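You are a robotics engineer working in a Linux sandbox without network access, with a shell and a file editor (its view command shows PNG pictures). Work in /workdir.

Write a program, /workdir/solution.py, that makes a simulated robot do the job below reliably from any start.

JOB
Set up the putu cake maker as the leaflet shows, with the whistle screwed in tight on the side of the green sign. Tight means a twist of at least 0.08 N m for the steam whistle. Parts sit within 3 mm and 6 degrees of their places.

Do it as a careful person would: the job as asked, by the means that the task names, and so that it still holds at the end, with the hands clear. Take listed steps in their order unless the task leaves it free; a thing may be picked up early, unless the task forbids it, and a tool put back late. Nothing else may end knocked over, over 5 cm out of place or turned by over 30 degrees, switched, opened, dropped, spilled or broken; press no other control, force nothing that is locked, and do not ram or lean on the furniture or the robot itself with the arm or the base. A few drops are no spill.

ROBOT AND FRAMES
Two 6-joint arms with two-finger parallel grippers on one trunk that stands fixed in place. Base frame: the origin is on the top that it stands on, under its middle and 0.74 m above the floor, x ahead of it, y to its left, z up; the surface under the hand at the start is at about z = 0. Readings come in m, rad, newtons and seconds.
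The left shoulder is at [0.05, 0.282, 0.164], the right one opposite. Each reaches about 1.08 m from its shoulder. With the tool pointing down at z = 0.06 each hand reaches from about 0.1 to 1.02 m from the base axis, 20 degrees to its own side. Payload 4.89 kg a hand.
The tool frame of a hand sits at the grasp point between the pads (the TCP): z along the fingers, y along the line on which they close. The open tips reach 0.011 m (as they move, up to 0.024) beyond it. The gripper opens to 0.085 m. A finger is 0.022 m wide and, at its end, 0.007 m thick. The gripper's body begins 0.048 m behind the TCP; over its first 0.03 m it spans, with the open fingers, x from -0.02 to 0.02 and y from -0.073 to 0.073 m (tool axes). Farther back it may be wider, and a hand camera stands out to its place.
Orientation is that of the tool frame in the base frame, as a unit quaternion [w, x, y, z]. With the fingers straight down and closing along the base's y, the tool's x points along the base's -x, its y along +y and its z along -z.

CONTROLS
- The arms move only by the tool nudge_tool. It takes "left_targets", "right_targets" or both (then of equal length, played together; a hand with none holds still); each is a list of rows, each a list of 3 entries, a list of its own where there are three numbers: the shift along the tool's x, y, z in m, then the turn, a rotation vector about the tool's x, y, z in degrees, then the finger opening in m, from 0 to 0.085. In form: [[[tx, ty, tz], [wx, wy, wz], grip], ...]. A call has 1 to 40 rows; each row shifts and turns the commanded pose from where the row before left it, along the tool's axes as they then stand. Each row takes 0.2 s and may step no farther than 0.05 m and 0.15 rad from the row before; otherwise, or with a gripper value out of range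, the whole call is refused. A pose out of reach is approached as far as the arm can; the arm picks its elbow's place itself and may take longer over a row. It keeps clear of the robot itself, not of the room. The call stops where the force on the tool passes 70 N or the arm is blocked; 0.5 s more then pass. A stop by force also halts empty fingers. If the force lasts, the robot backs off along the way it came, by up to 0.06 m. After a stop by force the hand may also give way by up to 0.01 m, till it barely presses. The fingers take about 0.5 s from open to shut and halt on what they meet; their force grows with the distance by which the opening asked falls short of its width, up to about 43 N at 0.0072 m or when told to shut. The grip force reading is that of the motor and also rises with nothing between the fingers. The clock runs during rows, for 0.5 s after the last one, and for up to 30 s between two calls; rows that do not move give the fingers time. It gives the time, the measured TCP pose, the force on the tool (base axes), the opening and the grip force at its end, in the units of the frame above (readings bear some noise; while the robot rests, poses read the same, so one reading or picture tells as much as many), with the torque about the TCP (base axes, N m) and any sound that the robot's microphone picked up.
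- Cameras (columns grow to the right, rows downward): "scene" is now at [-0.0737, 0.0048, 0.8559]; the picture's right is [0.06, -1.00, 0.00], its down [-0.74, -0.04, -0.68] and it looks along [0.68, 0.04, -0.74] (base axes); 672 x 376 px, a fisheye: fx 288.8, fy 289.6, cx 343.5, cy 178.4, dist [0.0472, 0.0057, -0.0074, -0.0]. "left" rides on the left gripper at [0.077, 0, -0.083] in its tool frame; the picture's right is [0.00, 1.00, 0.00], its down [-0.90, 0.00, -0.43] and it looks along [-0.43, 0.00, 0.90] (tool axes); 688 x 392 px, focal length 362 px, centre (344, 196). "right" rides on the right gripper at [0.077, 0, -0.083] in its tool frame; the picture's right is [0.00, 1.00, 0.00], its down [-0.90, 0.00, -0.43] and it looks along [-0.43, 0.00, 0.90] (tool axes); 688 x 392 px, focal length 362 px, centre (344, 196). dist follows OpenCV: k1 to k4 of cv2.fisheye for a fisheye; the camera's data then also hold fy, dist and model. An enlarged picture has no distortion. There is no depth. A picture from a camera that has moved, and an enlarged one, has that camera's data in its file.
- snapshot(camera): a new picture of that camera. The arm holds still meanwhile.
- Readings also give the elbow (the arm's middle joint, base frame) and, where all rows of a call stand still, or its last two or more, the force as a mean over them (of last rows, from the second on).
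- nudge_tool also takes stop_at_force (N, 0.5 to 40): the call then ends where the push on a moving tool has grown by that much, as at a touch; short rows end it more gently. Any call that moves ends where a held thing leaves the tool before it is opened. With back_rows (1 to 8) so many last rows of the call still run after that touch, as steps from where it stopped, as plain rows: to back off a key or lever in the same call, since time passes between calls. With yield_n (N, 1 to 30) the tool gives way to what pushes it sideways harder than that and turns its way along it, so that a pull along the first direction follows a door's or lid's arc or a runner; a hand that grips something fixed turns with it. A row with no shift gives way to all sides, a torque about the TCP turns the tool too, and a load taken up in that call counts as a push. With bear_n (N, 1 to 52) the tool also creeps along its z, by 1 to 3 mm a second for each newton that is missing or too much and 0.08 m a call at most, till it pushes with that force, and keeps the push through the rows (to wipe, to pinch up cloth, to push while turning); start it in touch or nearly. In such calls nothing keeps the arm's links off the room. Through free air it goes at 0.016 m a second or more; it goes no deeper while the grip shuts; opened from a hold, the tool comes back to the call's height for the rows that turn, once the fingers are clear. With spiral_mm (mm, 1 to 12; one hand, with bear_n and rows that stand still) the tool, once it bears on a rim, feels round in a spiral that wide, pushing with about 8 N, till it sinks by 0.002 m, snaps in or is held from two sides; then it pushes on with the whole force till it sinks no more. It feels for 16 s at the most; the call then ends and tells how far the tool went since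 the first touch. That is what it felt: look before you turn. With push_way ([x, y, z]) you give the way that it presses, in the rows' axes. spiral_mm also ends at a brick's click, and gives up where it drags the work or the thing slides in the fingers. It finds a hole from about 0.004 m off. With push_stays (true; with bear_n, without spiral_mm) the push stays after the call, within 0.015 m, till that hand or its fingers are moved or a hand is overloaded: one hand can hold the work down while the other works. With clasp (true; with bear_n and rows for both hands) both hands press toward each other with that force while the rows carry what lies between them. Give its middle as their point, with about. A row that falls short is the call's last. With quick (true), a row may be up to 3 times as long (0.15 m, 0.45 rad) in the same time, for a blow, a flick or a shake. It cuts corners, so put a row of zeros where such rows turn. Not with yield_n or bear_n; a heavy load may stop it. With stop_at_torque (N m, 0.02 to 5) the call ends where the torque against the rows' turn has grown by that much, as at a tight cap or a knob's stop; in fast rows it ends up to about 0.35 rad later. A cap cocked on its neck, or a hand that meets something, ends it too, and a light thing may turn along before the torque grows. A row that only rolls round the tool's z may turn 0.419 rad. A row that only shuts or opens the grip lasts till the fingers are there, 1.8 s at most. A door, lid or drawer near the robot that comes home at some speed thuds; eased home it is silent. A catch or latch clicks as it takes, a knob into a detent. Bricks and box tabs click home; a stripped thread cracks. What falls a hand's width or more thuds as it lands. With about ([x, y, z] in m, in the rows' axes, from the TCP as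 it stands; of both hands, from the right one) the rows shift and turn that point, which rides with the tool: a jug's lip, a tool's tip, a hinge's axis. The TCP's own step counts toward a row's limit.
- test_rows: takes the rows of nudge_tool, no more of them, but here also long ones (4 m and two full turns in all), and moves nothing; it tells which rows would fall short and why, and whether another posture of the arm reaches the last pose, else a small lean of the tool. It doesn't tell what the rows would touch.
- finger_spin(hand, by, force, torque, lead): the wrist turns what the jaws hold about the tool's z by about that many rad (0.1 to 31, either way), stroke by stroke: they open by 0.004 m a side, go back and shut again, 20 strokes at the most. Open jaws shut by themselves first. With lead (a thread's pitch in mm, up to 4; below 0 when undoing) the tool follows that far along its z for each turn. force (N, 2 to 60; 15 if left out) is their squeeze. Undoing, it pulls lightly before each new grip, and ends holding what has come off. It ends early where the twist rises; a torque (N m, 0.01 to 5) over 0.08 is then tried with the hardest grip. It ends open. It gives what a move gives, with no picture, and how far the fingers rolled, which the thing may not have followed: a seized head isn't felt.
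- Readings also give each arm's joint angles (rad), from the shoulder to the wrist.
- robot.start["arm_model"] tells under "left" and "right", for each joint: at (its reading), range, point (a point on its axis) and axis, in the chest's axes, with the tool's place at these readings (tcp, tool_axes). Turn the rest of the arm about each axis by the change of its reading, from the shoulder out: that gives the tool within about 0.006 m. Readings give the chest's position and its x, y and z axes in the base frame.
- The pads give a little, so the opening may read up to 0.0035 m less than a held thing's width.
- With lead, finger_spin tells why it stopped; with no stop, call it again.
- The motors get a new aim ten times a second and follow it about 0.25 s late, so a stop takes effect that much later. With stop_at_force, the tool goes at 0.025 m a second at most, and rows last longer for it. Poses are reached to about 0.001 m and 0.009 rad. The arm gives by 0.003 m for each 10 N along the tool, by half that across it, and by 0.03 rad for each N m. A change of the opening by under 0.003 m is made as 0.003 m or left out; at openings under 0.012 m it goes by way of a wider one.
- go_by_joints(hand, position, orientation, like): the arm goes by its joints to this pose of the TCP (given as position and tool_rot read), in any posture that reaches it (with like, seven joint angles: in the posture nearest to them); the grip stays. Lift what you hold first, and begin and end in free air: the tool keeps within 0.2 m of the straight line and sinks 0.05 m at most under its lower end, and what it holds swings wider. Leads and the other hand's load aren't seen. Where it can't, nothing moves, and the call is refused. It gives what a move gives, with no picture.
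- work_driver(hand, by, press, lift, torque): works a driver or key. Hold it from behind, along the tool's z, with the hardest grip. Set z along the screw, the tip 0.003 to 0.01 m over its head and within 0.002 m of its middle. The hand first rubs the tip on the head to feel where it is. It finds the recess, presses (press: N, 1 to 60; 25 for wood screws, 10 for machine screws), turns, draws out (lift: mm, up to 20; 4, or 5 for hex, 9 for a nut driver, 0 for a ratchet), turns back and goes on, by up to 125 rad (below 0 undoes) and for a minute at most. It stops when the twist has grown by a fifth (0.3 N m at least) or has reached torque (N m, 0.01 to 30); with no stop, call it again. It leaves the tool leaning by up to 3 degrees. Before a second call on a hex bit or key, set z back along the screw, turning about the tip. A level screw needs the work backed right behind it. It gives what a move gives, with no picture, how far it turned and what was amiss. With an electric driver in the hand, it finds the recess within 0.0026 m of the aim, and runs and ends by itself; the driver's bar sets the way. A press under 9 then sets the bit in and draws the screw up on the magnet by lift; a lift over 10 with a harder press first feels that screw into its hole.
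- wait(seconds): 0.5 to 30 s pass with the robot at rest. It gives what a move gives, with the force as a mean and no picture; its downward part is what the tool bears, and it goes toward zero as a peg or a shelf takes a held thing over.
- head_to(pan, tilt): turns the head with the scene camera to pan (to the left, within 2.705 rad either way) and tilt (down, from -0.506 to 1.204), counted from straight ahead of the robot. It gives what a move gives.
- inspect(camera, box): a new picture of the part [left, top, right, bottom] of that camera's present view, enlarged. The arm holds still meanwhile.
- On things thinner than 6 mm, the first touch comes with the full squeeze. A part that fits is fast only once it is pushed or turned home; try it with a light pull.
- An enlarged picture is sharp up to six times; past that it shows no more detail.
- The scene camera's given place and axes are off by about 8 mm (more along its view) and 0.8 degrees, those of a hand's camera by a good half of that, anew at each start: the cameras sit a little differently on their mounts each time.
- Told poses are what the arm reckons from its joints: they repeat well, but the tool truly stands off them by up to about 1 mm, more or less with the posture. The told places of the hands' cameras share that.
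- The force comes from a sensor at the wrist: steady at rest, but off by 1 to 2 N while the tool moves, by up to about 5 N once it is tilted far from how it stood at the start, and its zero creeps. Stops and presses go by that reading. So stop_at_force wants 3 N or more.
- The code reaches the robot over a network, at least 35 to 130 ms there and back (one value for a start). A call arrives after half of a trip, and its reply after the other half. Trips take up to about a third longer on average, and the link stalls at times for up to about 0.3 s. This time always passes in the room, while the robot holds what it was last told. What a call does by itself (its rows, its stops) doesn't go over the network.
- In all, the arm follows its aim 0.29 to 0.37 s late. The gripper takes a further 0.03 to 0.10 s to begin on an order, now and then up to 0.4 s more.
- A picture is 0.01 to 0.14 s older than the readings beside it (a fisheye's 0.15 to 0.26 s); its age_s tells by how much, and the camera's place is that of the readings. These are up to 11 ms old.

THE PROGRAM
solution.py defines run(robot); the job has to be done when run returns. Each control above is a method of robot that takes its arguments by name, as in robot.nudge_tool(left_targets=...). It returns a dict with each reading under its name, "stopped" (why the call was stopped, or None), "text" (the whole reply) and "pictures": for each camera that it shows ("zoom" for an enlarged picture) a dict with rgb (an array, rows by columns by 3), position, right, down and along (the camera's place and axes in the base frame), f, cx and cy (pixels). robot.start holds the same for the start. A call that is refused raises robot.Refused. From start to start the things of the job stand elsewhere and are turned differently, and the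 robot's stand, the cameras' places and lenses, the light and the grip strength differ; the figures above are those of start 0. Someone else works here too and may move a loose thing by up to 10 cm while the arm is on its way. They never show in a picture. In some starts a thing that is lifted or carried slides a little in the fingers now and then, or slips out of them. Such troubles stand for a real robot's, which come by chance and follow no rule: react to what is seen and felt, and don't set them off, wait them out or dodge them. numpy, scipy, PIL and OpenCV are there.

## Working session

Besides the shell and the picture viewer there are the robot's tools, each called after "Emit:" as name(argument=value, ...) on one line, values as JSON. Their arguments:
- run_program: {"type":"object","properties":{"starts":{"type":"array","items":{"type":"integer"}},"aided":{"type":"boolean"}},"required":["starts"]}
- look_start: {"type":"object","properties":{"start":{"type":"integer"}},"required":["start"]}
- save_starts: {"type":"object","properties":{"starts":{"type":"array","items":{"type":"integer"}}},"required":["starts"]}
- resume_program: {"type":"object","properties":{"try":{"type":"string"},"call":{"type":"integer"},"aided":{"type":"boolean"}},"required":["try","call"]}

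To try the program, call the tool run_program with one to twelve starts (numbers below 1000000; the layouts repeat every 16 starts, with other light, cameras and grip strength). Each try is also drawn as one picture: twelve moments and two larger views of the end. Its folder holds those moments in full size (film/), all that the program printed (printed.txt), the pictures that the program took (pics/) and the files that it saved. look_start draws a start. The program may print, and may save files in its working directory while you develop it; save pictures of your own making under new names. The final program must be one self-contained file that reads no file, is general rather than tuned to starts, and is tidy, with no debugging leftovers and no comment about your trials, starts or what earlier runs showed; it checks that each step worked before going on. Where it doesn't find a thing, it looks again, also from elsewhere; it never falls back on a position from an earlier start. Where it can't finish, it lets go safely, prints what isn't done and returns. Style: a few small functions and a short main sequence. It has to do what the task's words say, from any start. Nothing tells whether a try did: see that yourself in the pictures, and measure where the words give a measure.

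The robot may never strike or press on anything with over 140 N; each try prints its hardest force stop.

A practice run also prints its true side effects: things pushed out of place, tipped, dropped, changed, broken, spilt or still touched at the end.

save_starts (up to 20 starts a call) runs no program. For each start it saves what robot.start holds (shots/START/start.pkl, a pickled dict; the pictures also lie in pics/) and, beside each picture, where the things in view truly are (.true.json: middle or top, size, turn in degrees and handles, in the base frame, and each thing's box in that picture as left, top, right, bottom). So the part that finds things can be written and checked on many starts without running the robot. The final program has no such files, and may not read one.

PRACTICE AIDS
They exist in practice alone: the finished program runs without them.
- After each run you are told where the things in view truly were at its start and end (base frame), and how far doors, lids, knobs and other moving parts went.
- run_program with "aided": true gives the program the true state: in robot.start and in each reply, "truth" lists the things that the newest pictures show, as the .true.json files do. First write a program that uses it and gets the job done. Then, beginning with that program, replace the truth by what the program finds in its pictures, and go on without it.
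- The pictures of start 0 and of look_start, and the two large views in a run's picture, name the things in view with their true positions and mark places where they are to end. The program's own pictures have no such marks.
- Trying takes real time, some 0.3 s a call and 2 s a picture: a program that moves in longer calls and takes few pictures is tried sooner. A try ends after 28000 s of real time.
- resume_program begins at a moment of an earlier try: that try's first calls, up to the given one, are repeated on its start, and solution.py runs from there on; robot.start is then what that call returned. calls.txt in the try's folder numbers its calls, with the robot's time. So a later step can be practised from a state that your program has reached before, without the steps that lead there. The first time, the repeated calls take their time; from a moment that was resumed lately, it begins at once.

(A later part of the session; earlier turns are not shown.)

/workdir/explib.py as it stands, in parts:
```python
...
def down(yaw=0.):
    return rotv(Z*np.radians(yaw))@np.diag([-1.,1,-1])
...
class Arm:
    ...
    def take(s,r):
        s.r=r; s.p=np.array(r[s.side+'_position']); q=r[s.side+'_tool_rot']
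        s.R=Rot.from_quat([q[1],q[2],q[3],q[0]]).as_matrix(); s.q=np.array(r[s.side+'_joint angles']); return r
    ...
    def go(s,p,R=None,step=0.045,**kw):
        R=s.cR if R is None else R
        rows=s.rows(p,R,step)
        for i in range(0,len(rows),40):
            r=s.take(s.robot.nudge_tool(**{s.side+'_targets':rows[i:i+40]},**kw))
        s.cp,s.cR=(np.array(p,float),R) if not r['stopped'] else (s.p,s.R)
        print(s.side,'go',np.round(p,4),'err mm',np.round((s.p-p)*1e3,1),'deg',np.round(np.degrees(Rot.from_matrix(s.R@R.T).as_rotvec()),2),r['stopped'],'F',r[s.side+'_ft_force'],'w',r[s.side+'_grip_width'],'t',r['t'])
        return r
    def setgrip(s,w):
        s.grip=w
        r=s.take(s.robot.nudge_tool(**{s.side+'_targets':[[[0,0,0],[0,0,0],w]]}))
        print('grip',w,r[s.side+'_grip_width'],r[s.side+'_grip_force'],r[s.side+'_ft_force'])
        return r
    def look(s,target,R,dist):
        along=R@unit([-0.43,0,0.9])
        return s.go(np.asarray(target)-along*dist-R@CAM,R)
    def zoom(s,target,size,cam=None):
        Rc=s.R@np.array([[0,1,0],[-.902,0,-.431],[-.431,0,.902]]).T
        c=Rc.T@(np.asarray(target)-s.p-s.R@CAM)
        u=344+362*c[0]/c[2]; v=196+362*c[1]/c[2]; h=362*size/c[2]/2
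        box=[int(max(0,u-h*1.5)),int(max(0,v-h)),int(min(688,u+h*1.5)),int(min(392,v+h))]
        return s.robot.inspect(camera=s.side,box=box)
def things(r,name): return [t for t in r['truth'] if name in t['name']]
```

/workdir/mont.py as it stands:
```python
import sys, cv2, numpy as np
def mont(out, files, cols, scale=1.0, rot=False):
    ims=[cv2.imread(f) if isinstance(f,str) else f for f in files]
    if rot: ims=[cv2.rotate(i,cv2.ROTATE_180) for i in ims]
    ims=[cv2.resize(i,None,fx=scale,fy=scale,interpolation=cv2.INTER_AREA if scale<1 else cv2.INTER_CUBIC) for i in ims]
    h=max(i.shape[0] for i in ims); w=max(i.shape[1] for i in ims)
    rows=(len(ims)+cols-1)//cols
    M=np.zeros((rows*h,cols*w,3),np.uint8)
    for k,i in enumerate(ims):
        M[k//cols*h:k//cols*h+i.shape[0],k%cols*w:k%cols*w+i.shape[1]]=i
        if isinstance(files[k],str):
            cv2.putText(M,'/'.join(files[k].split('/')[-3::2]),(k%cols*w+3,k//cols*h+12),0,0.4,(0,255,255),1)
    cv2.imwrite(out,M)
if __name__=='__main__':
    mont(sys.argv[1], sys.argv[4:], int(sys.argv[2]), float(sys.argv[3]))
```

Emit:
run_program(starts=[11], aided=true)

```text
start 11: the program ran to its end; ended at 124 s after 29 calls; force stops 0; side effects: none; picture: runs/006_start11/film.png
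truly, at the start (base frame, m): putu boiler middle [0.275, -0.13, 0.05], turned -90.0 degrees; boiler lid middle [0.43, -0.13, 0.03], turned -90.0 degrees; steam nozzle middle [0.254, 0.227, 0.032], turned -99.0 degrees; brass strainer middle [0.178, 0.09, 0.023], turned 173.0 degrees; putu bamboo mould middle [0.227, -0.384, 0.042], turned -116.0 degrees; steam nozzle middle [0.296, 0.075, 0.034], turned -90.0 degrees; brass strainer middle [0.357, 0.14, 0.023], turned -76.0 degrees; putu bamboo mould middle [0.502, -0.406, 0.042], turned -96.0 degrees; steam nozzle middle [0.358, 0.217, 0.032], turned 96.0 degrees; brass strainer middle [0.469, 0.236, 0.023], turned 174.0 degrees; putu bamboo mould middle [0.395, -0.46, 0.042], turned -78.0 degrees; steam nozzle middle [0.448, 0.075, 0.034], turned -90.0 degrees; brass strainer middle [0.486, 0.164, 0.023], turned 108.0 degrees; putu bamboo mould middle [0.426, -0.382, 0.042], turned -173.0 degrees; steam whistle middle [0.295, -0.44, 0.049], turned -90.0 degrees; putu cake maker leaflet middle [0.627, 0.107, 0.133], turned -90.0 degrees
truly, at the end (base frame, m): putu boiler middle [0.275, -0.13, 0.05], turned -90.0 degrees; boiler lid middle [0.275, -0.131, 0.095], turned -90.0 degrees; steam nozzle middle [0.254, 0.227, 0.032], turned -99.0 degrees; brass strainer middle [0.178, 0.09, 0.023], turned 173.0 degrees; putu bamboo mould middle [0.227, -0.384, 0.042], turned -116.0 degrees; steam nozzle middle [0.296, 0.075, 0.034], turned -90.0 degrees; brass strainer middle [0.357, 0.14, 0.023], turned -76.0 degrees; putu bamboo mould middle [0.502, -0.406, 0.042], turned -96.0 degrees; steam nozzle middle [0.358, 0.217, 0.032], turned 96.0 degrees; brass strainer middle [0.469, 0.236, 0.023], turned 174.0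 degrees; steam nozzle middle [0.448, 0.075, 0.034], turned -90.0 degrees; brass strainer middle [0.486, 0.164, 0.023], turned 108.0 degrees; putu bamboo mould middle [0.426, -0.382, 0.042], turned -173.0 degrees; steam whistle middle [0.235, -0.131, 0.111], turned -29.0 degrees; blue work board middle [0.335, -0.13, 0.014], turned -90.0 degrees; putu cake maker leaflet middle [0.627, 0.107, 0.133], turned -90.0 degrees
 0.45 -0.13 -0.1 ] None F [-1.0, 0.2, -0.6] w 0.0503 t 16.9
right go [ 0.295 -0.44   0.082] err mm [-0.6  0.3  0.4] deg [ 0.31  0.08 -0.  ] None F [-0.1, -0.2, 0.1] w 0.0503 t 18.3
grip 0 0.0189 21.2 [-0.6, 0.6, 0.6]
right go [ 0.295 -0.44   0.2  ] err mm [0.  0.1 0.4] deg [ 0.26 -0.02 -0.  ] None F [-0.6, -0.5, -1.0] w 0.0189 t 20.9
right go [ 0.235 -0.13   0.2  ] err mm [-0.4  0.5  0.7] deg [0.23 0.   0.11] None F [-0.5, -0.6, -0.6] w 0.0189 t 23.3
right go [ 0.235 -0.13   0.16 ] err mm [0.4 0.1 0.5] deg [0.23 0.   0.  ] None F [-0.3, -0.3, -0.4] w 0.0189 t 24.2
right go [ 0.235 -0.13   0.135] err mm [ 0.3  0.  12.3] deg [ 0.23 -0.11  0.  ] stopped in row 1 (right hand): the force on the tool changed by as much as was asked; the commanded pose now lies on the row's line, as far along as the tool got F [0.0, 0.3, 0.4] w 0.0189 t 25.9
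    {'stopped': "stopped in row 1 (right hand): the force on the tool changed by as much as was asked; the commanded pose now lies on the row's line, as far along as the tool got", 't': 25.9, "right joints allow a turn about the tool's z of": [2.443, -3.665], 'stopped in row 1 (right hand)': "the force on the tool changed by as much as was asked; the commanded pose now lies on the row's line, as far along as the tool got"} [0.2353, -0.13, 0.1473] [0.0, 0.3, 0.4] [0.0, -0.11, 0.02] 0.0189
[([0.236, -0.13, 0.114], 0, -30.0)]
    {'stopped': 'stopped in row 3 (right hand): it sank and bears again, or is held from two sides; the commanded pose is now the measured one', 't': 31.2, "right joints allow a turn about the tool's z of": [2.443, -3.665], 'the right tool went since the first touch': [-0.0006, -0.0015, -0.0004], 'stopped in row 3 (right hand)': 'it sank and bears again, or is held from two sides; the commanded pose is now the measured one'} [0.2347, -0.1314, 0.1466] [-0.4, -0.3, 1.6] [0.03, -0.06, 0.0] 0.0189
[([0.235, -0.131, 0.114], 0, -31.0)]
    {'stopped': None, 't': 59.1, 'fingers rolled': 6.283, 'strokes': 4} [0.2351, -0.1308, 0.1451] [-1.1, -0.1, -0.1] [0.02, -0.16, 0.01] 0.0289
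[([0.235, -0.13, 0.113], 0, -31.0)]
    {'stopped': None, 't': 88.2, 'fingers rolled': 6.283, 'strokes': 4} [0.2352, -0.1309, 0.1435] [0.2, 0.0, -0.1] [0.01, 0.01, 0.01] 0.0289
[([0.235, -0.13, 0.112], 0, -31.0)]
    {'stopped': 'the twist at the wrist rose to the torque asked for', 't': 123.6, 'fingers rolled': 5.603, 'strokes': 5} [0.2341, -0.1317, 0.1417] [-0.7, -0.5, 0.1] [0.08, -0.11, -0.01] 0.0285
[([0.235, -0.131, 0.111], 0, -29.0)]
```

```bash
cd /workdir; D=$(ls -d runs/* | tail -1); cat $D/calls.txt | tail -22 | cut -c1-150; python3 mont.py v/a.png 3 0.75 $(ls $D/pics/*.png | tail -n +4)
```

```text
8 10.1 s snapshot
9 12.2 s nudge_tool
10 13.3 s nudge_tool
11 14.5 s nudge_tool
12 14.6 s snapshot
13 16.9 s nudge_tool
14 18.3 s nudge_tool
15 19.6 s nudge_tool
16 20.9 s nudge_tool
17 23.3 s nudge_tool
18 24.2 s nudge_tool
19 24.3 s snapshot
20 25.9 s nudge_tool
21 26.0 s snapshot
22 31.2 s nudge_tool
23 31.3 s snapshot
24 59.1 s finger_spin
25 59.2 s snapshot
26 88.2 s finger_spin
27 88.3 s snapshot
28 123.6 s finger_spin
29 123.6 s snapshot
```

View /workdir/v/a.png

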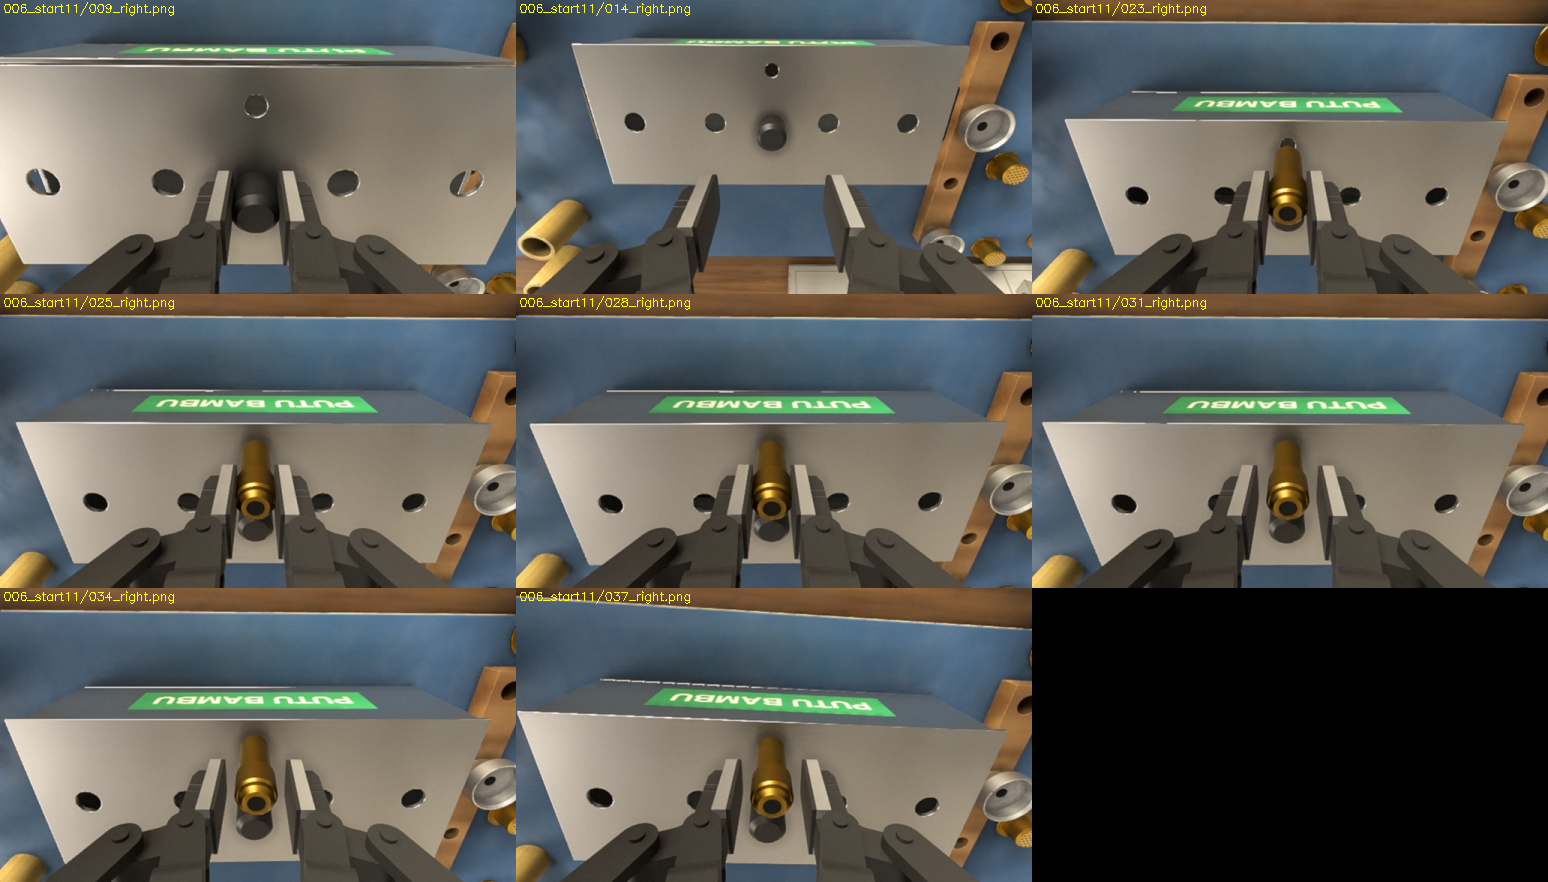

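```bash
cd /workdir; cat > body.py <<'EOF'
def tr(robot,cam,name):
    r=robot.snapshot(camera=cam); print([(t['centre'],t['tilt'],t['yaw']) for t in things(r,name)])
def run(robot):
    L=Arm(robot,'left'); R=Arm(robot,'right')
    print(R.take(robot.wait(seconds=0.5))['right_ft_torque'])
    R.setgrip(0)
    for i in range(14):
        r=R.take(robot.nudge_tool(right_targets=[[[0,0,0],[0,0,2.5],0]]+[[[0,0,0],[0,0,0],0]]*3))
        print(i,r['right_ft_torque'],r['right_ft_force'],R.q[-1],r['right_grip_force'],[k for k in r if 'sound' in k or 'hear' in k or 'micro' in k])
        if i%4==3: tr(robot,'right','whistle')
    print(r['text'][-300:])
    R.setgrip(0.04); tr(robot,'right','')
EOF
cat explib.py body.py > solution.py
```

```text
(no output)
```

Emit:
resume_program(try="runs/006_start11", call=29, aided=true)

```text
start 11: the program ran to its end; ended at 149 s after 21 calls; force stops 0; side effects: none; picture: runs/007_start11/film.png
truly, at the start (base frame, m): putu boiler middle [0.275, -0.13, 0.05], turned -90.0 degrees; boiler lid middle [0.43, -0.13, 0.03], turned -90.0 degrees; steam nozzle middle [0.254, 0.227, 0.032], turned -99.0 degrees; brass strainer middle [0.178, 0.09, 0.023], turned 173.0 degrees; putu bamboo mould middle [0.227, -0.384, 0.042], turned -116.0 degrees; steam nozzle middle [0.296, 0.075, 0.034], turned -90.0 degrees; brass strainer middle [0.357, 0.14, 0.023], turned -76.0 degrees; putu bamboo mould middle [0.502, -0.406, 0.042], turned -96.0 degrees; steam nozzle middle [0.358, 0.217, 0.032], turned 96.0 degrees; brass strainer middle [0.469, 0.236, 0.023], turned 174.0 degrees; putu bamboo mould middle [0.395, -0.46, 0.042], turned -78.0 degrees; steam nozzle middle [0.448, 0.075, 0.034], turned -90.0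 degrees; brass strainer middle [0.486, 0.164, 0.023], turned 108.0 degrees; putu bamboo mould middle [0.426, -0.382, 0.042], turned -173.0 degrees; steam whistle middle [0.295, -0.44, 0.049], turned -90.0 degrees; putu cake maker leaflet middle [0.627, 0.107, 0.133], turned -90.0 degrees
truly, at the end (base frame, m): putu boiler middle [0.275, -0.13, 0.05], turned -90.0 degrees; boiler lid middle [0.275, -0.131, 0.095], turned -90.0 degrees; steam nozzle middle [0.254, 0.227, 0.032], turned -99.0 degrees; brass strainer middle [0.178, 0.09, 0.023], turned 173.0 degrees; putu bamboo mould middle [0.227, -0.384, 0.042], turned -116.0 degrees; steam nozzle middle [0.296, 0.075, 0.034], turned -90.0 degrees; brass strainer middle [0.357, 0.14, 0.023], turned -76.0 degrees; putu bamboo mould middle [0.502, -0.406, 0.042], turned -96.0 degrees; steam nozzle middle [0.358, 0.217, 0.032], turned 96.0 degrees; brass strainer middle [0.469, 0.236, 0.023], turned 174.0 degrees; steam nozzle middle [0.448, 0.075, 0.034], turned -90.0 degrees; brass strainer middle [0.486, 0.164, 0.023], turned 108.0 degrees; steam whistle middle [0.235, -0.131, 0.111], turned -30.0 degrees; blue work board middle [0.335, -0.13, 0.014], turned -90.0 degrees; putu cake maker leaflet middle [0.627, 0.107, 0.133], turned -90.0 degrees
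[0.05, -0.09, 0.0]
grip 0 0.0189 20.8 [-0.2, -0.3, 0.2]
0 [-0.05, -0.14, 0.16] [-0.3, 1.2, -1.0] 0.595 21.6 []
1 [-0.1, -0.01, 0.12] [-0.7, 0.7, -0.3] 0.639 20.6 []
2 [-0.03, -0.11, 0.18] [-0.7, 0.4, -0.9] 0.688 20.6 []
3 [-0.02, -0.15, 0.16] [-0.8, 0.1, -0.5] 0.723 20.9 []
[([0.235, -0.131, 0.111], 0, -30.0)]
4 [-0.09, -0.09, 0.12] [-0.7, 0.1, -0.2] 0.775 20.8 []
5 [-0.02, -0.09, 0.13] [-0.3, -0.1, -0.6] 0.812 21.3 []
6 [0.03, -0.16, 0.12] [-0.7, -0.1, -0.5] 0.857 21.0 []
7 [-0.14, -0.08, 0.07] [-0.8, 0.2, -0.9] 0.906 20.5 []
[([0.235, -0.131, 0.111], 0, -30.0)]
8 [0.04, -0.18, 0.16] [-0.9, -0.2, 0.0] 0.951 20.9 []
9 [0.03, -0.11, 0.14] [-0.5, 0.0, -0.3] 0.991 20.7 []
10 [0.17, 0.03, 0.12] [-2.0, 1.9, 0.7] 1.031 20.7 []
11 [-0.07, -0.12, 0.21] [-0.5, 0.3, 0.1] 1.073 20.8 []
[([0.235, -0.131, 0.111], 0, -30.0)]
12 [-0.06, -0.04, 0.14] [-2.2, 3.7, -0.2] 1.124 20.6 []
13 [0.03, -0.06, 0.12] [-2.2, 2.3, 0.3] 1.168 20.6 []
ht_joint angles: [0.607, -0.342, 0.0, 2.396, 2.07, 1.555, 1.168]
right_elbow: [-0.0609, -0.4961, 0.564]
right joints allow a turn about the tool's z of: [1.745, -4.189]
chest position: [-0.0, -0.0, 0.1641]
chest axes: [[1.0, 0.0, 0.0], [0.0, 1.0, 0.0], [0.0, 0.0, 1.0]]
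head pan, tilt: [-0.63, 1.147]
grip 0.04 0.0403 0.0 [-0.5, -0.4, -0.3]
[([0.275, -0.13, 0.05], 0, -90.0), ([0.275, -0.131, 0.095], 0, -90.0), ([0.254, 0.227, 0.032], 0, -99.0), ([0.178, 0.09, 0.023], 0, 173.0), ([0.227, -0.384, 0.042], 0, -116.0), ([0.296, 0.075, 0.034], 0, -90.0), ([0.357, 0.14, 0.023], 0, -76.0), ([0.502, -0.406, 0.042], 0, -96.0), ([0.358, 0.217, 0.032], 0, 96.0), ([0.469, 0.236, 0.023], 0, 174.0), ([0.395, -0.46, 0.042], 0, -78.0), ([0.448, 0.075, 0.034], 0, -90.0), ([0.486, 0.164, 0.023], 0, 108.0), ([0.426, -0.382, 0.042], 0, -173.0), ([0.235, -0.131, 0.111], 0, -30.0), ([0.335, -0.13, 0.014], 0, -90.0)]
```

```bash
cd /workdir; cat > body.py <<'EOF'
def tr(robot,cam,name):
    r=robot.snapshot(camera=cam); print([(t['centre'],t['tilt']) for t in things(r,name) if t['centre'][2]>0.08])
def run(robot):
    L=Arm(robot,'left'); R=Arm(robot,'right')
    R.grip=0.03; R.go(R.p+[0,0,0.1]); R.go([0.45,-0.45,0.3],down(0))
    def put(A,name,p,z,w,tgt,zt,yaw=0):
        A.setgrip(w); A.go([*p,0.15],down(yaw)); A.go([*p,z]); A.setgrip(0); A.go([*p,0.24]); A.go([*tgt,0.24],down(0)); A.go([*tgt,zt+0.025]); robot.snapshot(camera=A.side)
        A.go([*tgt,zt-0.01],stop_at_force=4); A.setgrip(w); A.go([*tgt,0.24]); tr(robot,A.side,name)
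    put(L,'nozzle',[0.358,0.217],0.06,0.06,[0.275,-0.131+0.106],0.06+0.064)
    put(L,'nozzle',[0.254,0.227],0.06,0.06,[0.275+0.002,-0.131+0.044],0.06+0.064)
    put(L,'strainer',[0.357,0.14],0.049,0.04,[0.275,-0.131+0.106],0.049+0.094)
    put(L,'strainer',[0.469,0.236],0.049,0.04,[0.275+0.002,-0.131+0.044],0.049+0.094)
    L.go([0.4,0.35,0.3])
    put(R,'mould',[0.426,-0.382],0.08,0.05,[0.275,-0.131+0.106],0.08+0.096)
    put(R,'mould',[0.395,-0.46],0.08,0.05,[0.275+0.002,-0.131+0.044],0.08+0.096)
    R.look([0.275,-0.06,0.12],down(0),0.3); R.zoom([0.275,-0.06,0.12],0.12)
EOF
cat explib.py body.py > solution.py
```

```text
(no output)
```

Emit:
resume_program(try="runs/006_start11", call=29, aided=true)

```text
start 11: the program ran to its end; ended at 223 s after 77 calls; force stops 0; side effects: none; picture: runs/008_start11/film.png
truly, at the start (base frame, m): putu boiler middle [0.275, -0.13, 0.05], turned -90.0 degrees; boiler lid middle [0.43, -0.13, 0.03], turned -90.0 degrees; steam nozzle middle [0.254, 0.227, 0.032], turned -99.0 degrees; brass strainer middle [0.178, 0.09, 0.023], turned 173.0 degrees; putu bamboo mould middle [0.227, -0.384, 0.042], turned -116.0 degrees; steam nozzle middle [0.296, 0.075, 0.034], turned -90.0 degrees; brass strainer middle [0.357, 0.14, 0.023], turned -76.0 degrees; putu bamboo mould middle [0.502, -0.406, 0.042], turned -96.0 degrees; steam nozzle middle [0.358, 0.217, 0.032], turned 96.0 degrees; brass strainer middle [0.469, 0.236, 0.023], turned 174.0 degrees; putu bamboo mould middle [0.395, -0.46, 0.042], turned -78.0 degrees; steam nozzle middle [0.448, 0.075, 0.034], turned -90.0 degrees; brass strainer middle [0.486, 0.164, 0.023], turned 108.0 degrees; putu bamboo mould middle [0.426, -0.382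, 0.042], turned -173.0 degrees; steam whistle middle [0.295, -0.44, 0.049], turned -90.0 degrees; putu cake maker leaflet middle [0.627, 0.107, 0.133], turned -90.0 degrees
truly, at the end (base frame, m): putu boiler middle [0.275, -0.13, 0.05], turned -90.0 degrees; boiler lid middle [0.275, -0.131, 0.095], turned -90.0 degrees; steam nozzle middle [0.267, -0.087, 0.102], turned -99.0 degrees; brass strainer middle [0.178, 0.09, 0.023], turned 173.0 degrees; putu bamboo mould middle [0.227, -0.384, 0.042], turned -116.0 degrees; steam nozzle middle [0.296, 0.075, 0.034], turned -90.0 degrees; brass strainer middle [0.087, -0.055, 0.011], turned -91.0 degrees; putu bamboo mould middle [0.502, -0.406, 0.042], turned -96.0 degrees; steam nozzle middle [0.257, -0.025, 0.105], turned 96.0 degrees; brass strainer middle [0.355, -0.091, 0.023], turned -16.0 degrees; putu bamboo mould middle [0.426, -0.081, 0.031], turned -72.0 degrees; steam nozzle middle [0.448, 0.075, 0.034], turned -90.0 degrees; brass strainer middle [0.486, 0.164, 0.023], turned 108.0 degrees; putu bamboo mould middle [0.307, -0.025, 0.108], turned -89.0 degrees; steam whistle middle [0.235, -0.131, 0.111], turned -29.0 degrees; blue work board middle [0.335, -0.13, 0.014], turned -90.0 degrees
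0.11 -0.  ] None F [0.5, 0.1, -0.1] w 0.0403 t 191.3
grip 0.05 0.0503 0.0 [-0.3, -1.3, -0.5]
right go [ 0.426 -0.382  0.15 ] err mm [-0.3 -0.2 -0.7] deg [ 0.11 -0.11 -0.11] None F [0.0, -0.8, 0.3] w 0.0503 t 194.3
right go [ 0.426 -0.382  0.08 ] err mm [-0.1  0.1 -0.7] deg [ 0.23 -0.11 -0.11] None F [-0.3, -1.3, -0.1] w 0.0503 t 195.4
grip 0 0.0374 20.8 [-0.6, -1.4, -0.1]
right go [ 0.426 -0.382  0.24 ] err mm [ 0.  -0.3 -0.8] deg [ 0.23 -0.23 -0.11] None F [0.0, -1.0, -1.0] w 0.0374 t 198.8
right go [ 0.275 -0.025  0.24 ] err mm [-0.6 -0.3 -0.4] deg [ 0.11 -0.23 -0.11] None F [-0.8, -0.4, -0.5] w 0.0359 t 201.3
right go [ 0.275 -0.025  0.201] err mm [ 0.2  0.3 -0.5] deg [ 0.11 -0.23 -0.11] None F [-0.6, -1.0, -0.8] w 0.0359 t 202.3
right go [ 0.275 -0.025  0.166] err mm [ 0.5  0.5 30.8] deg [ 0.11 -0.23 -0.11] stopped in row 1 (right hand): the force on the tool changed by as much as was asked; the commanded pose now lies on the row's line, as far along as the tool got F [-0.9, -1.3, 0.3] w 0.0359 t 203.6
grip 0.05 0.0503 0.0 [-0.8, -0.9, 0.5]
right go [ 0.275 -0.025  0.24 ] err mm [-0.7 -0.9  0.4] deg [ 0.11 -0.11  0.  ] None F [-0.4, -0.8, -0.6] w 0.0503 t 205.7
[([0.307, -0.025, 0.108], 90)]
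grip 0.05 0.0503 0.0 [-0.6, -1.0, -0.6]
right go [ 0.395 -0.46   0.15 ] err mm [-0.5  0.2  0. ] deg [ 0.23  0.   -0.11] None F [-0.6, -0.9, 0.0] w 0.0503 t 209.9
right go [ 0.395 -0.46   0.08 ] err mm [0.  0.1 0.1] deg [ 0.11  0.23 -0.11] None F [-0.6, -0.6, -0.3] w 0.0503 t 211.0
grip 0 0.0363 21.4 [0.0, -0.6, -0.4]
right go [ 0.395 -0.46   0.24 ] err mm [-0.1 -0.2  0.2] deg [ 0.11  0.11 -0.11] None F [-0.5, -0.8, -0.9] w 0.0363 t 214.3
right go [ 0.277 -0.087  0.24 ] err mm [-0.3 -0.6  0.1] deg [ 0.    0.23 -0.11] None F [0.2, -0.2, -0.4] w 0.0363 t 216.9
right go [ 0.277 -0.087  0.201] err mm [-0.3 -0.4  0.4] deg [ 0.11  0.23 -0.11] None F [-0.1, -0.4, 0.4] w 0.0363 t 217.8
right go [ 0.277 -0.087  0.166] err mm [ 0.  -0.1 28.7] deg [ 0.    0.23 -0.11] stopped in row 1 (right hand): the force on the tool changed by as much as was asked; the commanded pose now lies on the row's line, as far along as the tool got F [-0.1, -0.8, -0.3] w 0.0363 t 219.2
grip 0.05 0.0503 0.0 [-0.2, -0.9, -0.1]
right go [ 0.277 -0.087  0.24 ] err mm [-0.4 -0.3  0.4] deg [ 0.11 -0.11 -0.  ] None F [-0.4, -0.9, -0.7] w 0.0503 t 221.5
[([0.307, -0.025, 0.108], 90)]
right go [ 0.2227 -0.06    0.3077] err mm [-0.6 -0.8  0.5] deg [ 0.11 -0.23 -0.11] None F [-0.3, 0.3, -0.9] w 0.0503 t 222.9
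```

```bash
cd /workdir; D=$(ls -d runs/* | tail -1); grep -E "stopped|^\[" $D/printed.txt | sed 's/stopped in row.*got//' ; python3 mont.py v/a.png 4 0.6 $(ls $D/pics/*.png | tail -n 13)
```

```text
left go [ 0.275 -0.025  0.114] err mm [ 0.1  0.1 23.3] deg [0. 0. 0.]  F [0.7, -0.5, 1.4] w 0.044 t 140.2
[([0.267, -0.025, 0.103], 31)]
left go [ 0.277 -0.087  0.114] err mm [ 0.3  0.3 24.2] deg [0. 0. 0.]  F [1.1, -0.4, 1.6] w 0.0444 t 156.1
[([0.268, -0.087, 0.103], 31), ([0.267, -0.025, 0.103], 32)]
left go [ 0.275 -0.025  0.133] err mm [-0.1 -0.9 33.2] deg [0. 0. 0.]  F [0.8, 0.0, 0.9] w 0.0266 t 171.2
[]
left go [ 0.277 -0.087  0.133] err mm [-0.2  0.1 34.8] deg [-0.11 -0.11  0.  ]  F [1.3, -0.2, 1.8] w 0.0266 t 186.0
[([0.328, -0.086, 0.101], 180)]
right go [ 0.275 -0.025  0.166] err mm [ 0.5  0.5 30.8] deg [ 0.11 -0.23 -0.11]  F [-0.9, -1.3, 0.3] w 0.0359 t 203.6
[([0.307, -0.025, 0.108], 90)]
right go [ 0.277 -0.087  0.166] err mm [ 0.  -0.1 28.7] deg [ 0.    0.23 -0.11]  F [-0.1, -0.8, -0.3] w 0.0363 t 219.2
[([0.307, -0.025, 0.108], 90)]
```

View /workdir/v/a.png

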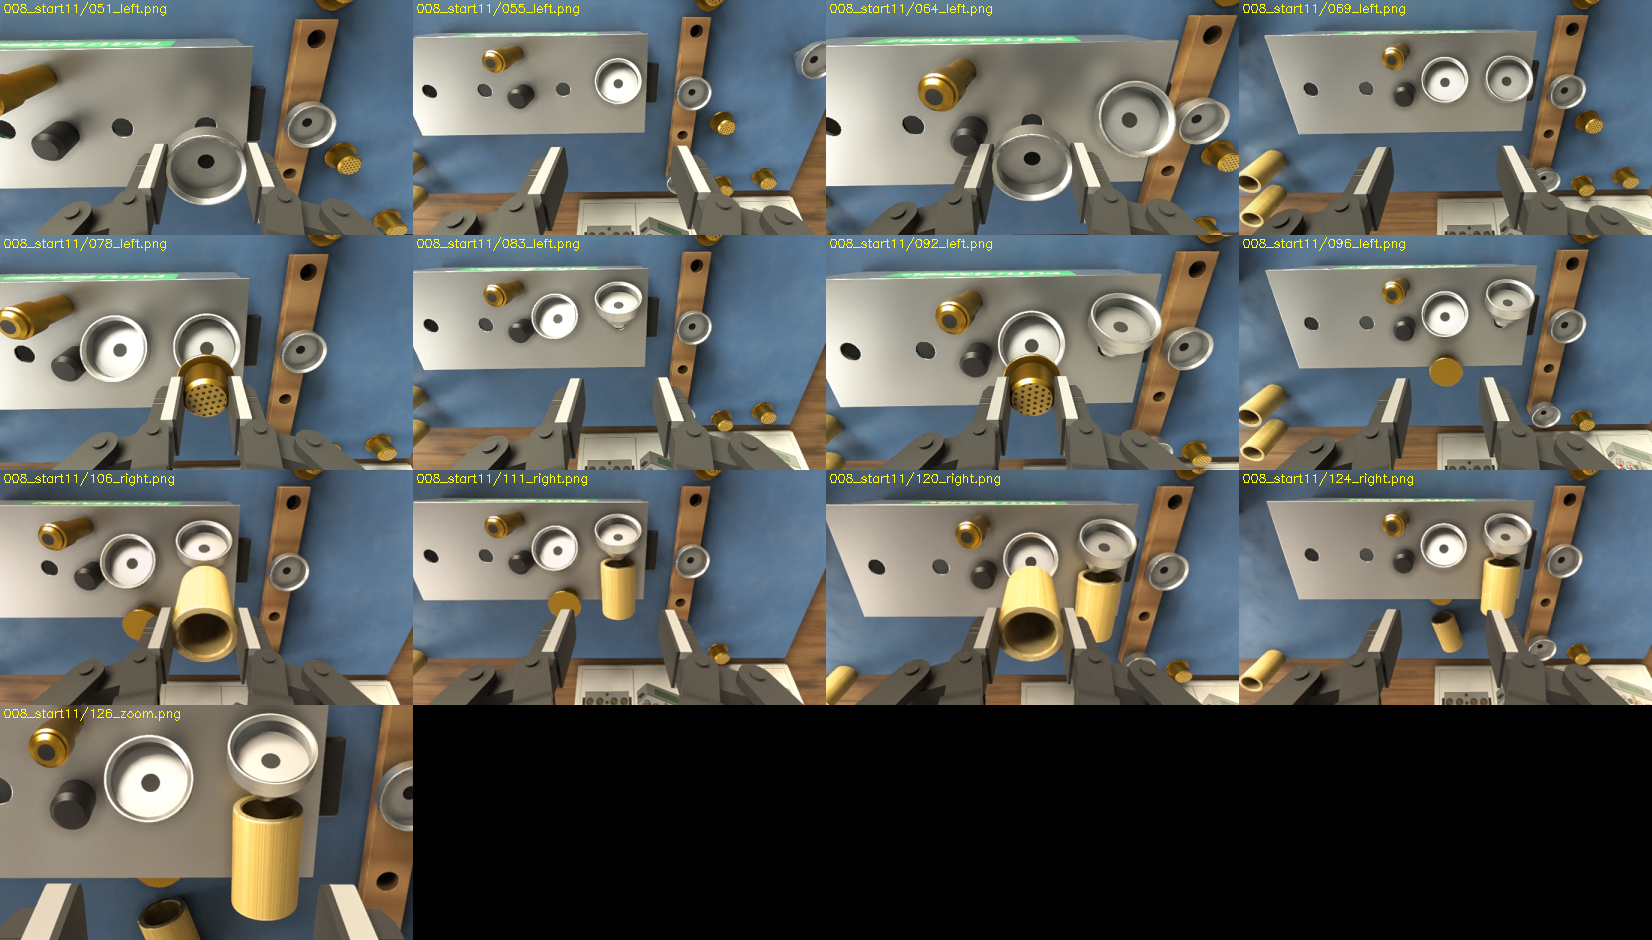

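```bash
cd /workdir; grep -n snapshot runs/008_start11/calls.txt | head -12 | tr '\n' ' '; cat > body.py <<'EOF'
def run(robot):
    L=Arm(robot,'left')
    L.grip=0
    def sync(r): L.take(r); L.cp=L.p.copy(); return r
    for method in ('stop10','yield','bear','spiral'):
      for off in ((0,0),(1,0),(-1,0),(0,1),(0,-1),(2,0),(0,2)):
        t=np.array([0.275+off[0]/1e3,-0.025+off[1]/1e3,0.142])
        for i in range(2):
            rows=L.rows(t,down(0),p0=L.p,R0=L.R) if i==0 else L.rows(t,down(0),p0=L.p,R0=L.R)
            L.take(robot.nudge_tool(left_targets=rows))
        p0=L.p.copy()
        if method=='stop10': r=robot.nudge_tool(left_targets=[[[0,0,0.022],[0,0,0],0]],stop_at_force=10)
        if method=='yield': r=robot.nudge_tool(left_targets=[[[0,0,0.001],[0,0,0],0]]*22,stop_at_force=10,yield_n=1.5)
        if method=='bear': r=robot.nudge_tool(left_targets=[[[0,0,0],[0,0,0],0]]*12,bear_n=8,yield_n=1.5)
        if method=='spiral': r=robot.nudge_tool(left_targets=[[[0,0,0],[0,0,0],0]]*3,bear_n=6,spiral_mm=3)
        L.take(r)
        print(method,off,np.round((p0-[0.275,-0.025,0])*1e3,1),np.round((L.p-[0.275,-0.025,0])*1e3,1),r['left_ft_force'],r['left_tool_rot'],r['t'],str(r['stopped'])[28:70])
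        L.take(robot.nudge_tool(left_targets=[[[0,0,min(-0.003,L.p[2]-0.142)],[0,0,0],0]]))
      r=robot.snapshot(camera='left'); print([(t['centre'],t['tilt']) for t in things(r,'') if t['centre'][2]>0.04 and abs(t['centre'][1]+0.1)<0.1])
EOF
cat explib.py body.py > solution.py
```

```text
8:8 10.1 s snapshot 12:12 14.6 s snapshot 19:19 24.3 s snapshot 21:21 26.0 s snapshot 23:23 31.3 s snapshot 25:25 59.2 s snapshot 27:27 88.3 s snapshot 29:29 123.6 s snapshot 39:39 138.7 s snapshot 43:43 142.8 s snapshot 51:51 154.6 s snapshot 55:55 159.6 s snapshot 
```

Emit:
resume_program(try="runs/008_start11", call=39, aided=true)

```text
start 11: the program ran to its end; ended at 404 s after 116 calls; force stops 0; side effects: none; picture: runs/009_start11/film.png
truly, at the start (base frame, m): putu boiler middle [0.275, -0.13, 0.05], turned -90.0 degrees; boiler lid middle [0.43, -0.13, 0.03], turned -90.0 degrees; steam nozzle middle [0.254, 0.227, 0.032], turned -99.0 degrees; brass strainer middle [0.178, 0.09, 0.023], turned 173.0 degrees; putu bamboo mould middle [0.227, -0.384, 0.042], turned -116.0 degrees; steam nozzle middle [0.296, 0.075, 0.034], turned -90.0 degrees; brass strainer middle [0.357, 0.14, 0.023], turned -76.0 degrees; putu bamboo mould middle [0.502, -0.406, 0.042], turned -96.0 degrees; steam nozzle middle [0.358, 0.217, 0.032], turned 96.0 degrees; brass strainer middle [0.469, 0.236, 0.023], turned 174.0 degrees; putu bamboo mould middle [0.395, -0.46, 0.042], turned -78.0 degrees; steam nozzle middle [0.448, 0.075, 0.034], turned -90.0 degrees; brass strainer middle [0.486, 0.164, 0.023], turned 108.0 degrees; putu bamboo mould middle [0.426, -0.382, 0.042], turned -173.0 degrees; steam whistle middle [0.295, -0.44, 0.049], turned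 -90.0 degrees; putu cake maker leaflet middle [0.627, 0.107, 0.133], turned -90.0 degrees
truly, at the end (base frame, m): putu boiler middle [0.276, -0.134, 0.05], turned -90.0 degrees; boiler lid middle [0.276, -0.134, 0.095], turned -90.0 degrees; steam nozzle middle [0.254, 0.227, 0.032], turned -99.0 degrees; brass strainer middle [0.178, 0.09, 0.023], turned 173.0 degrees; steam nozzle middle [0.296, 0.075, 0.034], turned -90.0 degrees; brass strainer middle [0.357, 0.14, 0.023], turned -76.0 degrees; putu bamboo mould middle [0.502, -0.406, 0.042], turned -96.0 degrees; steam nozzle middle [0.277, -0.029, 0.096], turned 122.0 degrees; brass strainer middle [0.469, 0.236, 0.023], turned 175.0 degrees; putu bamboo mould middle [0.395, -0.46, 0.042], turned -78.0 degrees; brass strainer middle [0.486, 0.164, 0.023], turned 108.0 degrees; putu bamboo mould middle [0.426, -0.382, 0.042], turned -173.0 degrees; steam whistle middle [0.236, -0.134, 0.111], turned -30.0 degrees; blue work board middle [0.335, -0.13, 0.014], turned -90.0 degrees; putu cake maker leaflet middle [0.627, 0.107, 0.133], turned -90.0 degrees
0.3   1.4 141.6] [  0.2   1.3 134.5] [0.6, -0.3, 1.5] [0.0, 0.0, 1.0, -0.001] 191.4 ): the force on the tool changed by as muc
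yield (0, -1) [-1.000e-01 -9.000e-01  1.425e+02] [  0.6  -0.9 134.6] [0.8, 0.0, 1.3] [0.0, 0.0, 1.0, -0.001] 197.4 ): the force on the tool changed by as muc
yield (2, 0) [  2.1   0.2 142.7] [  2.    0.2 135. ] [0.0, -0.2, 1.3] [0.003, 0.0, 1.0, 0.0] 203.3 ): the force on the tool changed by as muc
yield (0, 2) [  0.    1.8 142.3] [ -0.7   1.9 135.1] [0.5, -0.9, 1.1] [0.0, 0.0, 1.0, -0.003] 209.1 ): the force on the tool changed by as muc
[([0.275, -0.13, 0.05], 0), ([0.275, -0.129, 0.095], 0), ([0.275, -0.023, 0.103], 2), ([0.235, -0.129, 0.111], 0)]
bear (0, 0) [-1.000e-01 -1.000e+00  1.424e+02] [ -0.8  -0.7 134.5] [-0.9, 2.1, 8.2] [0.004, 0.0, 1.0, -0.004] 216.1 
bear (1, 0) [  1.2  -0.2 141.7] [  0.9  -0.2 134.6] [-0.8, 1.6, 8.2] [0.006, 0.0, 1.0, -0.005] 223.0 
bear (-1, 0) [-9.00e-01  1.00e-01  1.42e+02] [ -0.2   7.1 146.7] [-1.9, 23.7, 26.6] [0.002, -0.002, 1.0, 0.014] 227.1 : the held thing left the tool; the comman
bear (0, 1) [  0.7   2.7 147.8] [ -1.5  12.4 147.1] [0.1, 6.0, 6.7] [0.011, -0.004, 0.996, -0.085] 233.1 
bear (0, -1) [  0.3  -0.8 141.9] [ 1.000e-01 -5.000e-01  1.279e+02] [1.2, 0.3, 7.6] [0.001, -0.003, 1.0, 0.0] 239.8 
bear (2, 0) [  2.   -0.6 141.9] [  1.9  -0.6 127.9] [1.7, -0.5, 7.8] [0.0, -0.001, 1.0, -0.002] 245.8 
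bear (0, 2) [ -0.2   2.2 141.6] [  0.    2.3 127.7] [1.3, 0.4, 7.4] [0.003, -0.001, 1.0, 0.0] 251.8 
[([0.276, -0.134, 0.05], 0), ([0.275, -0.135, 0.095], 0), ([0.275, -0.029, 0.096], 0), ([0.235, -0.135, 0.111], 0)]
spiral (0, 0) [  0.    0.  141.7] [  0.5  -2.5 127.8] [2.1, 0.8, 6.9] [0.001, -0.01, 1.0, -0.001] 273.3 
spiral (1, 0) [  1.4  -0.6 142.4] [-1.000e-01 -3.300e+00  1.278e+02] [2.8, -1.9, 6.0] [0.0, 0.008, 1.0, 0.0] 294.9 
spiral (-1, 0) [ -1.    0.  142.3] [ -0.9  -3.  127.6] [2.2, 1.8, 4.5] [-0.001, -0.004, 1.0, -0.002] 316.4 
spiral (0, 1) [ -0.2   0.9 142.2] [  2.5   1.1 127.9] [-2.9, 1.9, 7.5] [-0.002, -0.011, 1.0, 0.004] 337.9 
spiral (0, -1) [ -0.2  -0.7 141.8] [ -1.4  -3.2 127.9] [2.1, -1.3, 3.9] [-0.002, 0.0, 1.0, -0.002] 359.6 
spiral (2, 0) [ 1.800e+00 -1.000e-01  1.424e+02] [  3.3  -1.6 127.9] [1.6, 2.5, 4.9] [0.002, 0.006, 1.0, 0.0] 381.1 
spiral (0, 2) [ -0.3   1.7 142.3] [2.500e+00 1.000e-01 1.278e+02] [1.8, 3.0, 7.0] [-0.001, 0.011, 1.0, 0.002] 402.5 
[([0.276, -0.134, 0.05], 0), ([0.276, -0.134, 0.095], 0), ([0.277, -0.029, 0.096], 0), ([0.236, -0.134, 0.111], 0)]
```

```bash
cd /workdir; D=$(ls -d runs/* | tail -1); head -12 $D/printed.txt | cut -c1-200
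```

```text
stop10 (0, 0) [  0.5   0.  142.4] [ 2.000e-01 -1.000e-01  1.347e+02] [0.6, 0.2, 1.2] [0.0, 0.0, 1.0, 0.0] 142.0 : the force on the tool changed by as much
stop10 (1, 0) [1.300e+00 1.000e-01 1.423e+02] [1.000e+00 1.000e-01 1.348e+02] [0.5, -0.3, 1.2] [0.0, 0.0, 1.0, 0.0] 146.3 : the force on the tool changed by as much
stop10 (-1, 0) [ -0.6   0.2 142.1] [-7.000e-01  1.000e-01  1.346e+02] [0.6, -0.1, 1.4] [0.0, 0.0, 1.0, 0.0] 150.5 : the force on the tool changed by as much
stop10 (0, 1) [  0.3   1.4 141.6] [1.000e-01 1.200e+00 1.343e+02] [0.8, -0.9, 1.2] [0.0, 0.0, 1.0, -0.001] 154.7 : the force on the tool changed by as much
stop10 (0, -1) [ -0.4  -0.7 142. ] [ -0.3  -0.4 134.4] [0.7, -0.1, 1.4] [0.0, 0.0, 1.0, 0.0] 158.9 : the force on the tool changed by as much
stop10 (2, 0) [  2.   -0.2 142.8] [ 2.10e+00 -1.00e-01  1.35e+02] [0.0, -0.2, 0.8] [0.0, 0.0, 1.0, 0.0] 163.1 : the force on the tool changed by as much
stop10 (0, 2) [ -0.7   1.4 142.2] [ -1.    1.5 134.7] [2.6, -3.0, -0.4] [0.003, 0.0, 1.0, 0.001] 167.3 : the force on the tool changed by as much
[([0.275, -0.13, 0.05], 0), ([0.276, -0.129, 0.095], 0), ([0.275, -0.023, 0.102], 2), ([0.236, -0.129, 0.111], 0)]
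yield (0, 0) [-1.000e-01  7.000e-01  1.417e+02] [  0.3   0.4 134.6] [0.7, -0.3, 1.4] [0.004, 0.0, 1.0, 0.0] 173.4 ): the force on the tool changed by as muc
yield (1, 0) [9.000e-01 1.000e-01 1.422e+02] [  1.1   0.3 134.7] [0.7, 0.4, 1.0] [-0.001, 0.0, 1.0, -0.001] 179.3 ): the force on the tool changed by as muc
yield (-1, 0) [-1.800e+00 -1.000e-01  1.426e+02] [ -1.4   0.3 134.6] [0.7, 0.0, 1.5] [0.0, 0.0, 1.0, -0.001] 185.4 ): the force on the tool changed by as muc
yield (0, 1) [  0.3   1.4 141.6] [  0.2   1.3 134.5] [0.6, -0.3, 1.5] [0.0, 0.0, 1.0, -0.001] 191.4 ): the force on the tool changed by as muc
```

```bash
cd /workdir; D=$(ls -d runs/* | tail -1); ls $D/pics | tr '\n' ' '; python3 - <<'EOF'
import glob,cv2
from mont import mont
fs=['runs/008_start11/pics/051_left.png']+sorted(glob.glob('runs/009_start11/pics/*left.png'))[-4:]
mont('v/a.png',[cv2.imread(f)[140:392,200:490] for f in fs],3,1.8)
EOF
grep -B12 -A1 stopped runs/008_start11/printed.txt | head -14 | cut -c1-140
```

```text
052_left.json 052_left.png 084_left.json 084_left.png 117_left.json 117_left.png 149_left.json 149_left.png 185_left.json 185_left.png right go [ 0.2342 -0.1314  0.2417] err mm [-0.1 -0.2 -0.3] deg [0.11 0.   0.  ] None F [-0.2, -0.3, -0.5] w 0.0285 t 125.0
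right go [ 0.45 -0.45  0.3 ] err mm [ 0.  -1.  -0.6] deg [ 0.34 -0.11 -0.11] None F [-0.2, -1.1, -0.4] w 0.0285 t 127.6
grip 0.06 0.0603 0.0 [0.6, 0.1, 0.0]
left go [0.358 0.217 0.15 ] err mm [-0.6  0.1 -0.5] deg [0.11 0.   0.  ] None F [0.6, -0.1, 0.3] w 0.0603 t 130.8
left go [0.358 0.217 0.06 ] err mm [-0.8 -0.4 -0.3] deg [0.   0.11 0.  ] None F [0.2, -0.2, 0.5] w 0.0603 t 132.0
grip 0 0.0448 20.3 [0.7, -0.3, 0.4]
left go [0.358 0.217 0.24 ] err mm [-0.9  0.4 -0.7] deg [0. 0. 0.] None F [0.4, 0.2, -0.1] w 0.0448 t 135.3
left go [ 0.275 -0.025  0.24 ] err mm [-0.1  0.2 -0.4] deg [0.11 0.   0.  ] None F [0.0, 0.0, 0.0] w 0.0444 t 137.3
left go [ 0.275 -0.025  0.149] err mm [-0.4  0.5 -0.3] deg [0. 0. 0.] None F [0.1, 0.2, 0.0] w 0.044 t 138.6
left go [ 0.275 -0.025  0.114] err mm [ 0.1  0.1 23.3] deg [0. 0. 0.] stopped in row 1 (left hand): the force on the tool changed by as much
grip 0.06 0.0603 0.0 [0.5, -0.1, 0.2]
left go [ 0.275 -0.025  0.24 ] err mm [-0.3  0.5 -0.5] deg [ 0.   -0.11  0.  ] None F [0.5, 0.1, -0.4] w 0.0603 t 142.7
[([0.267, -0.025, 0.103], 31)]
grip 0.06 0.0603 0.0 [0.3, 0.1, -0.3]
```

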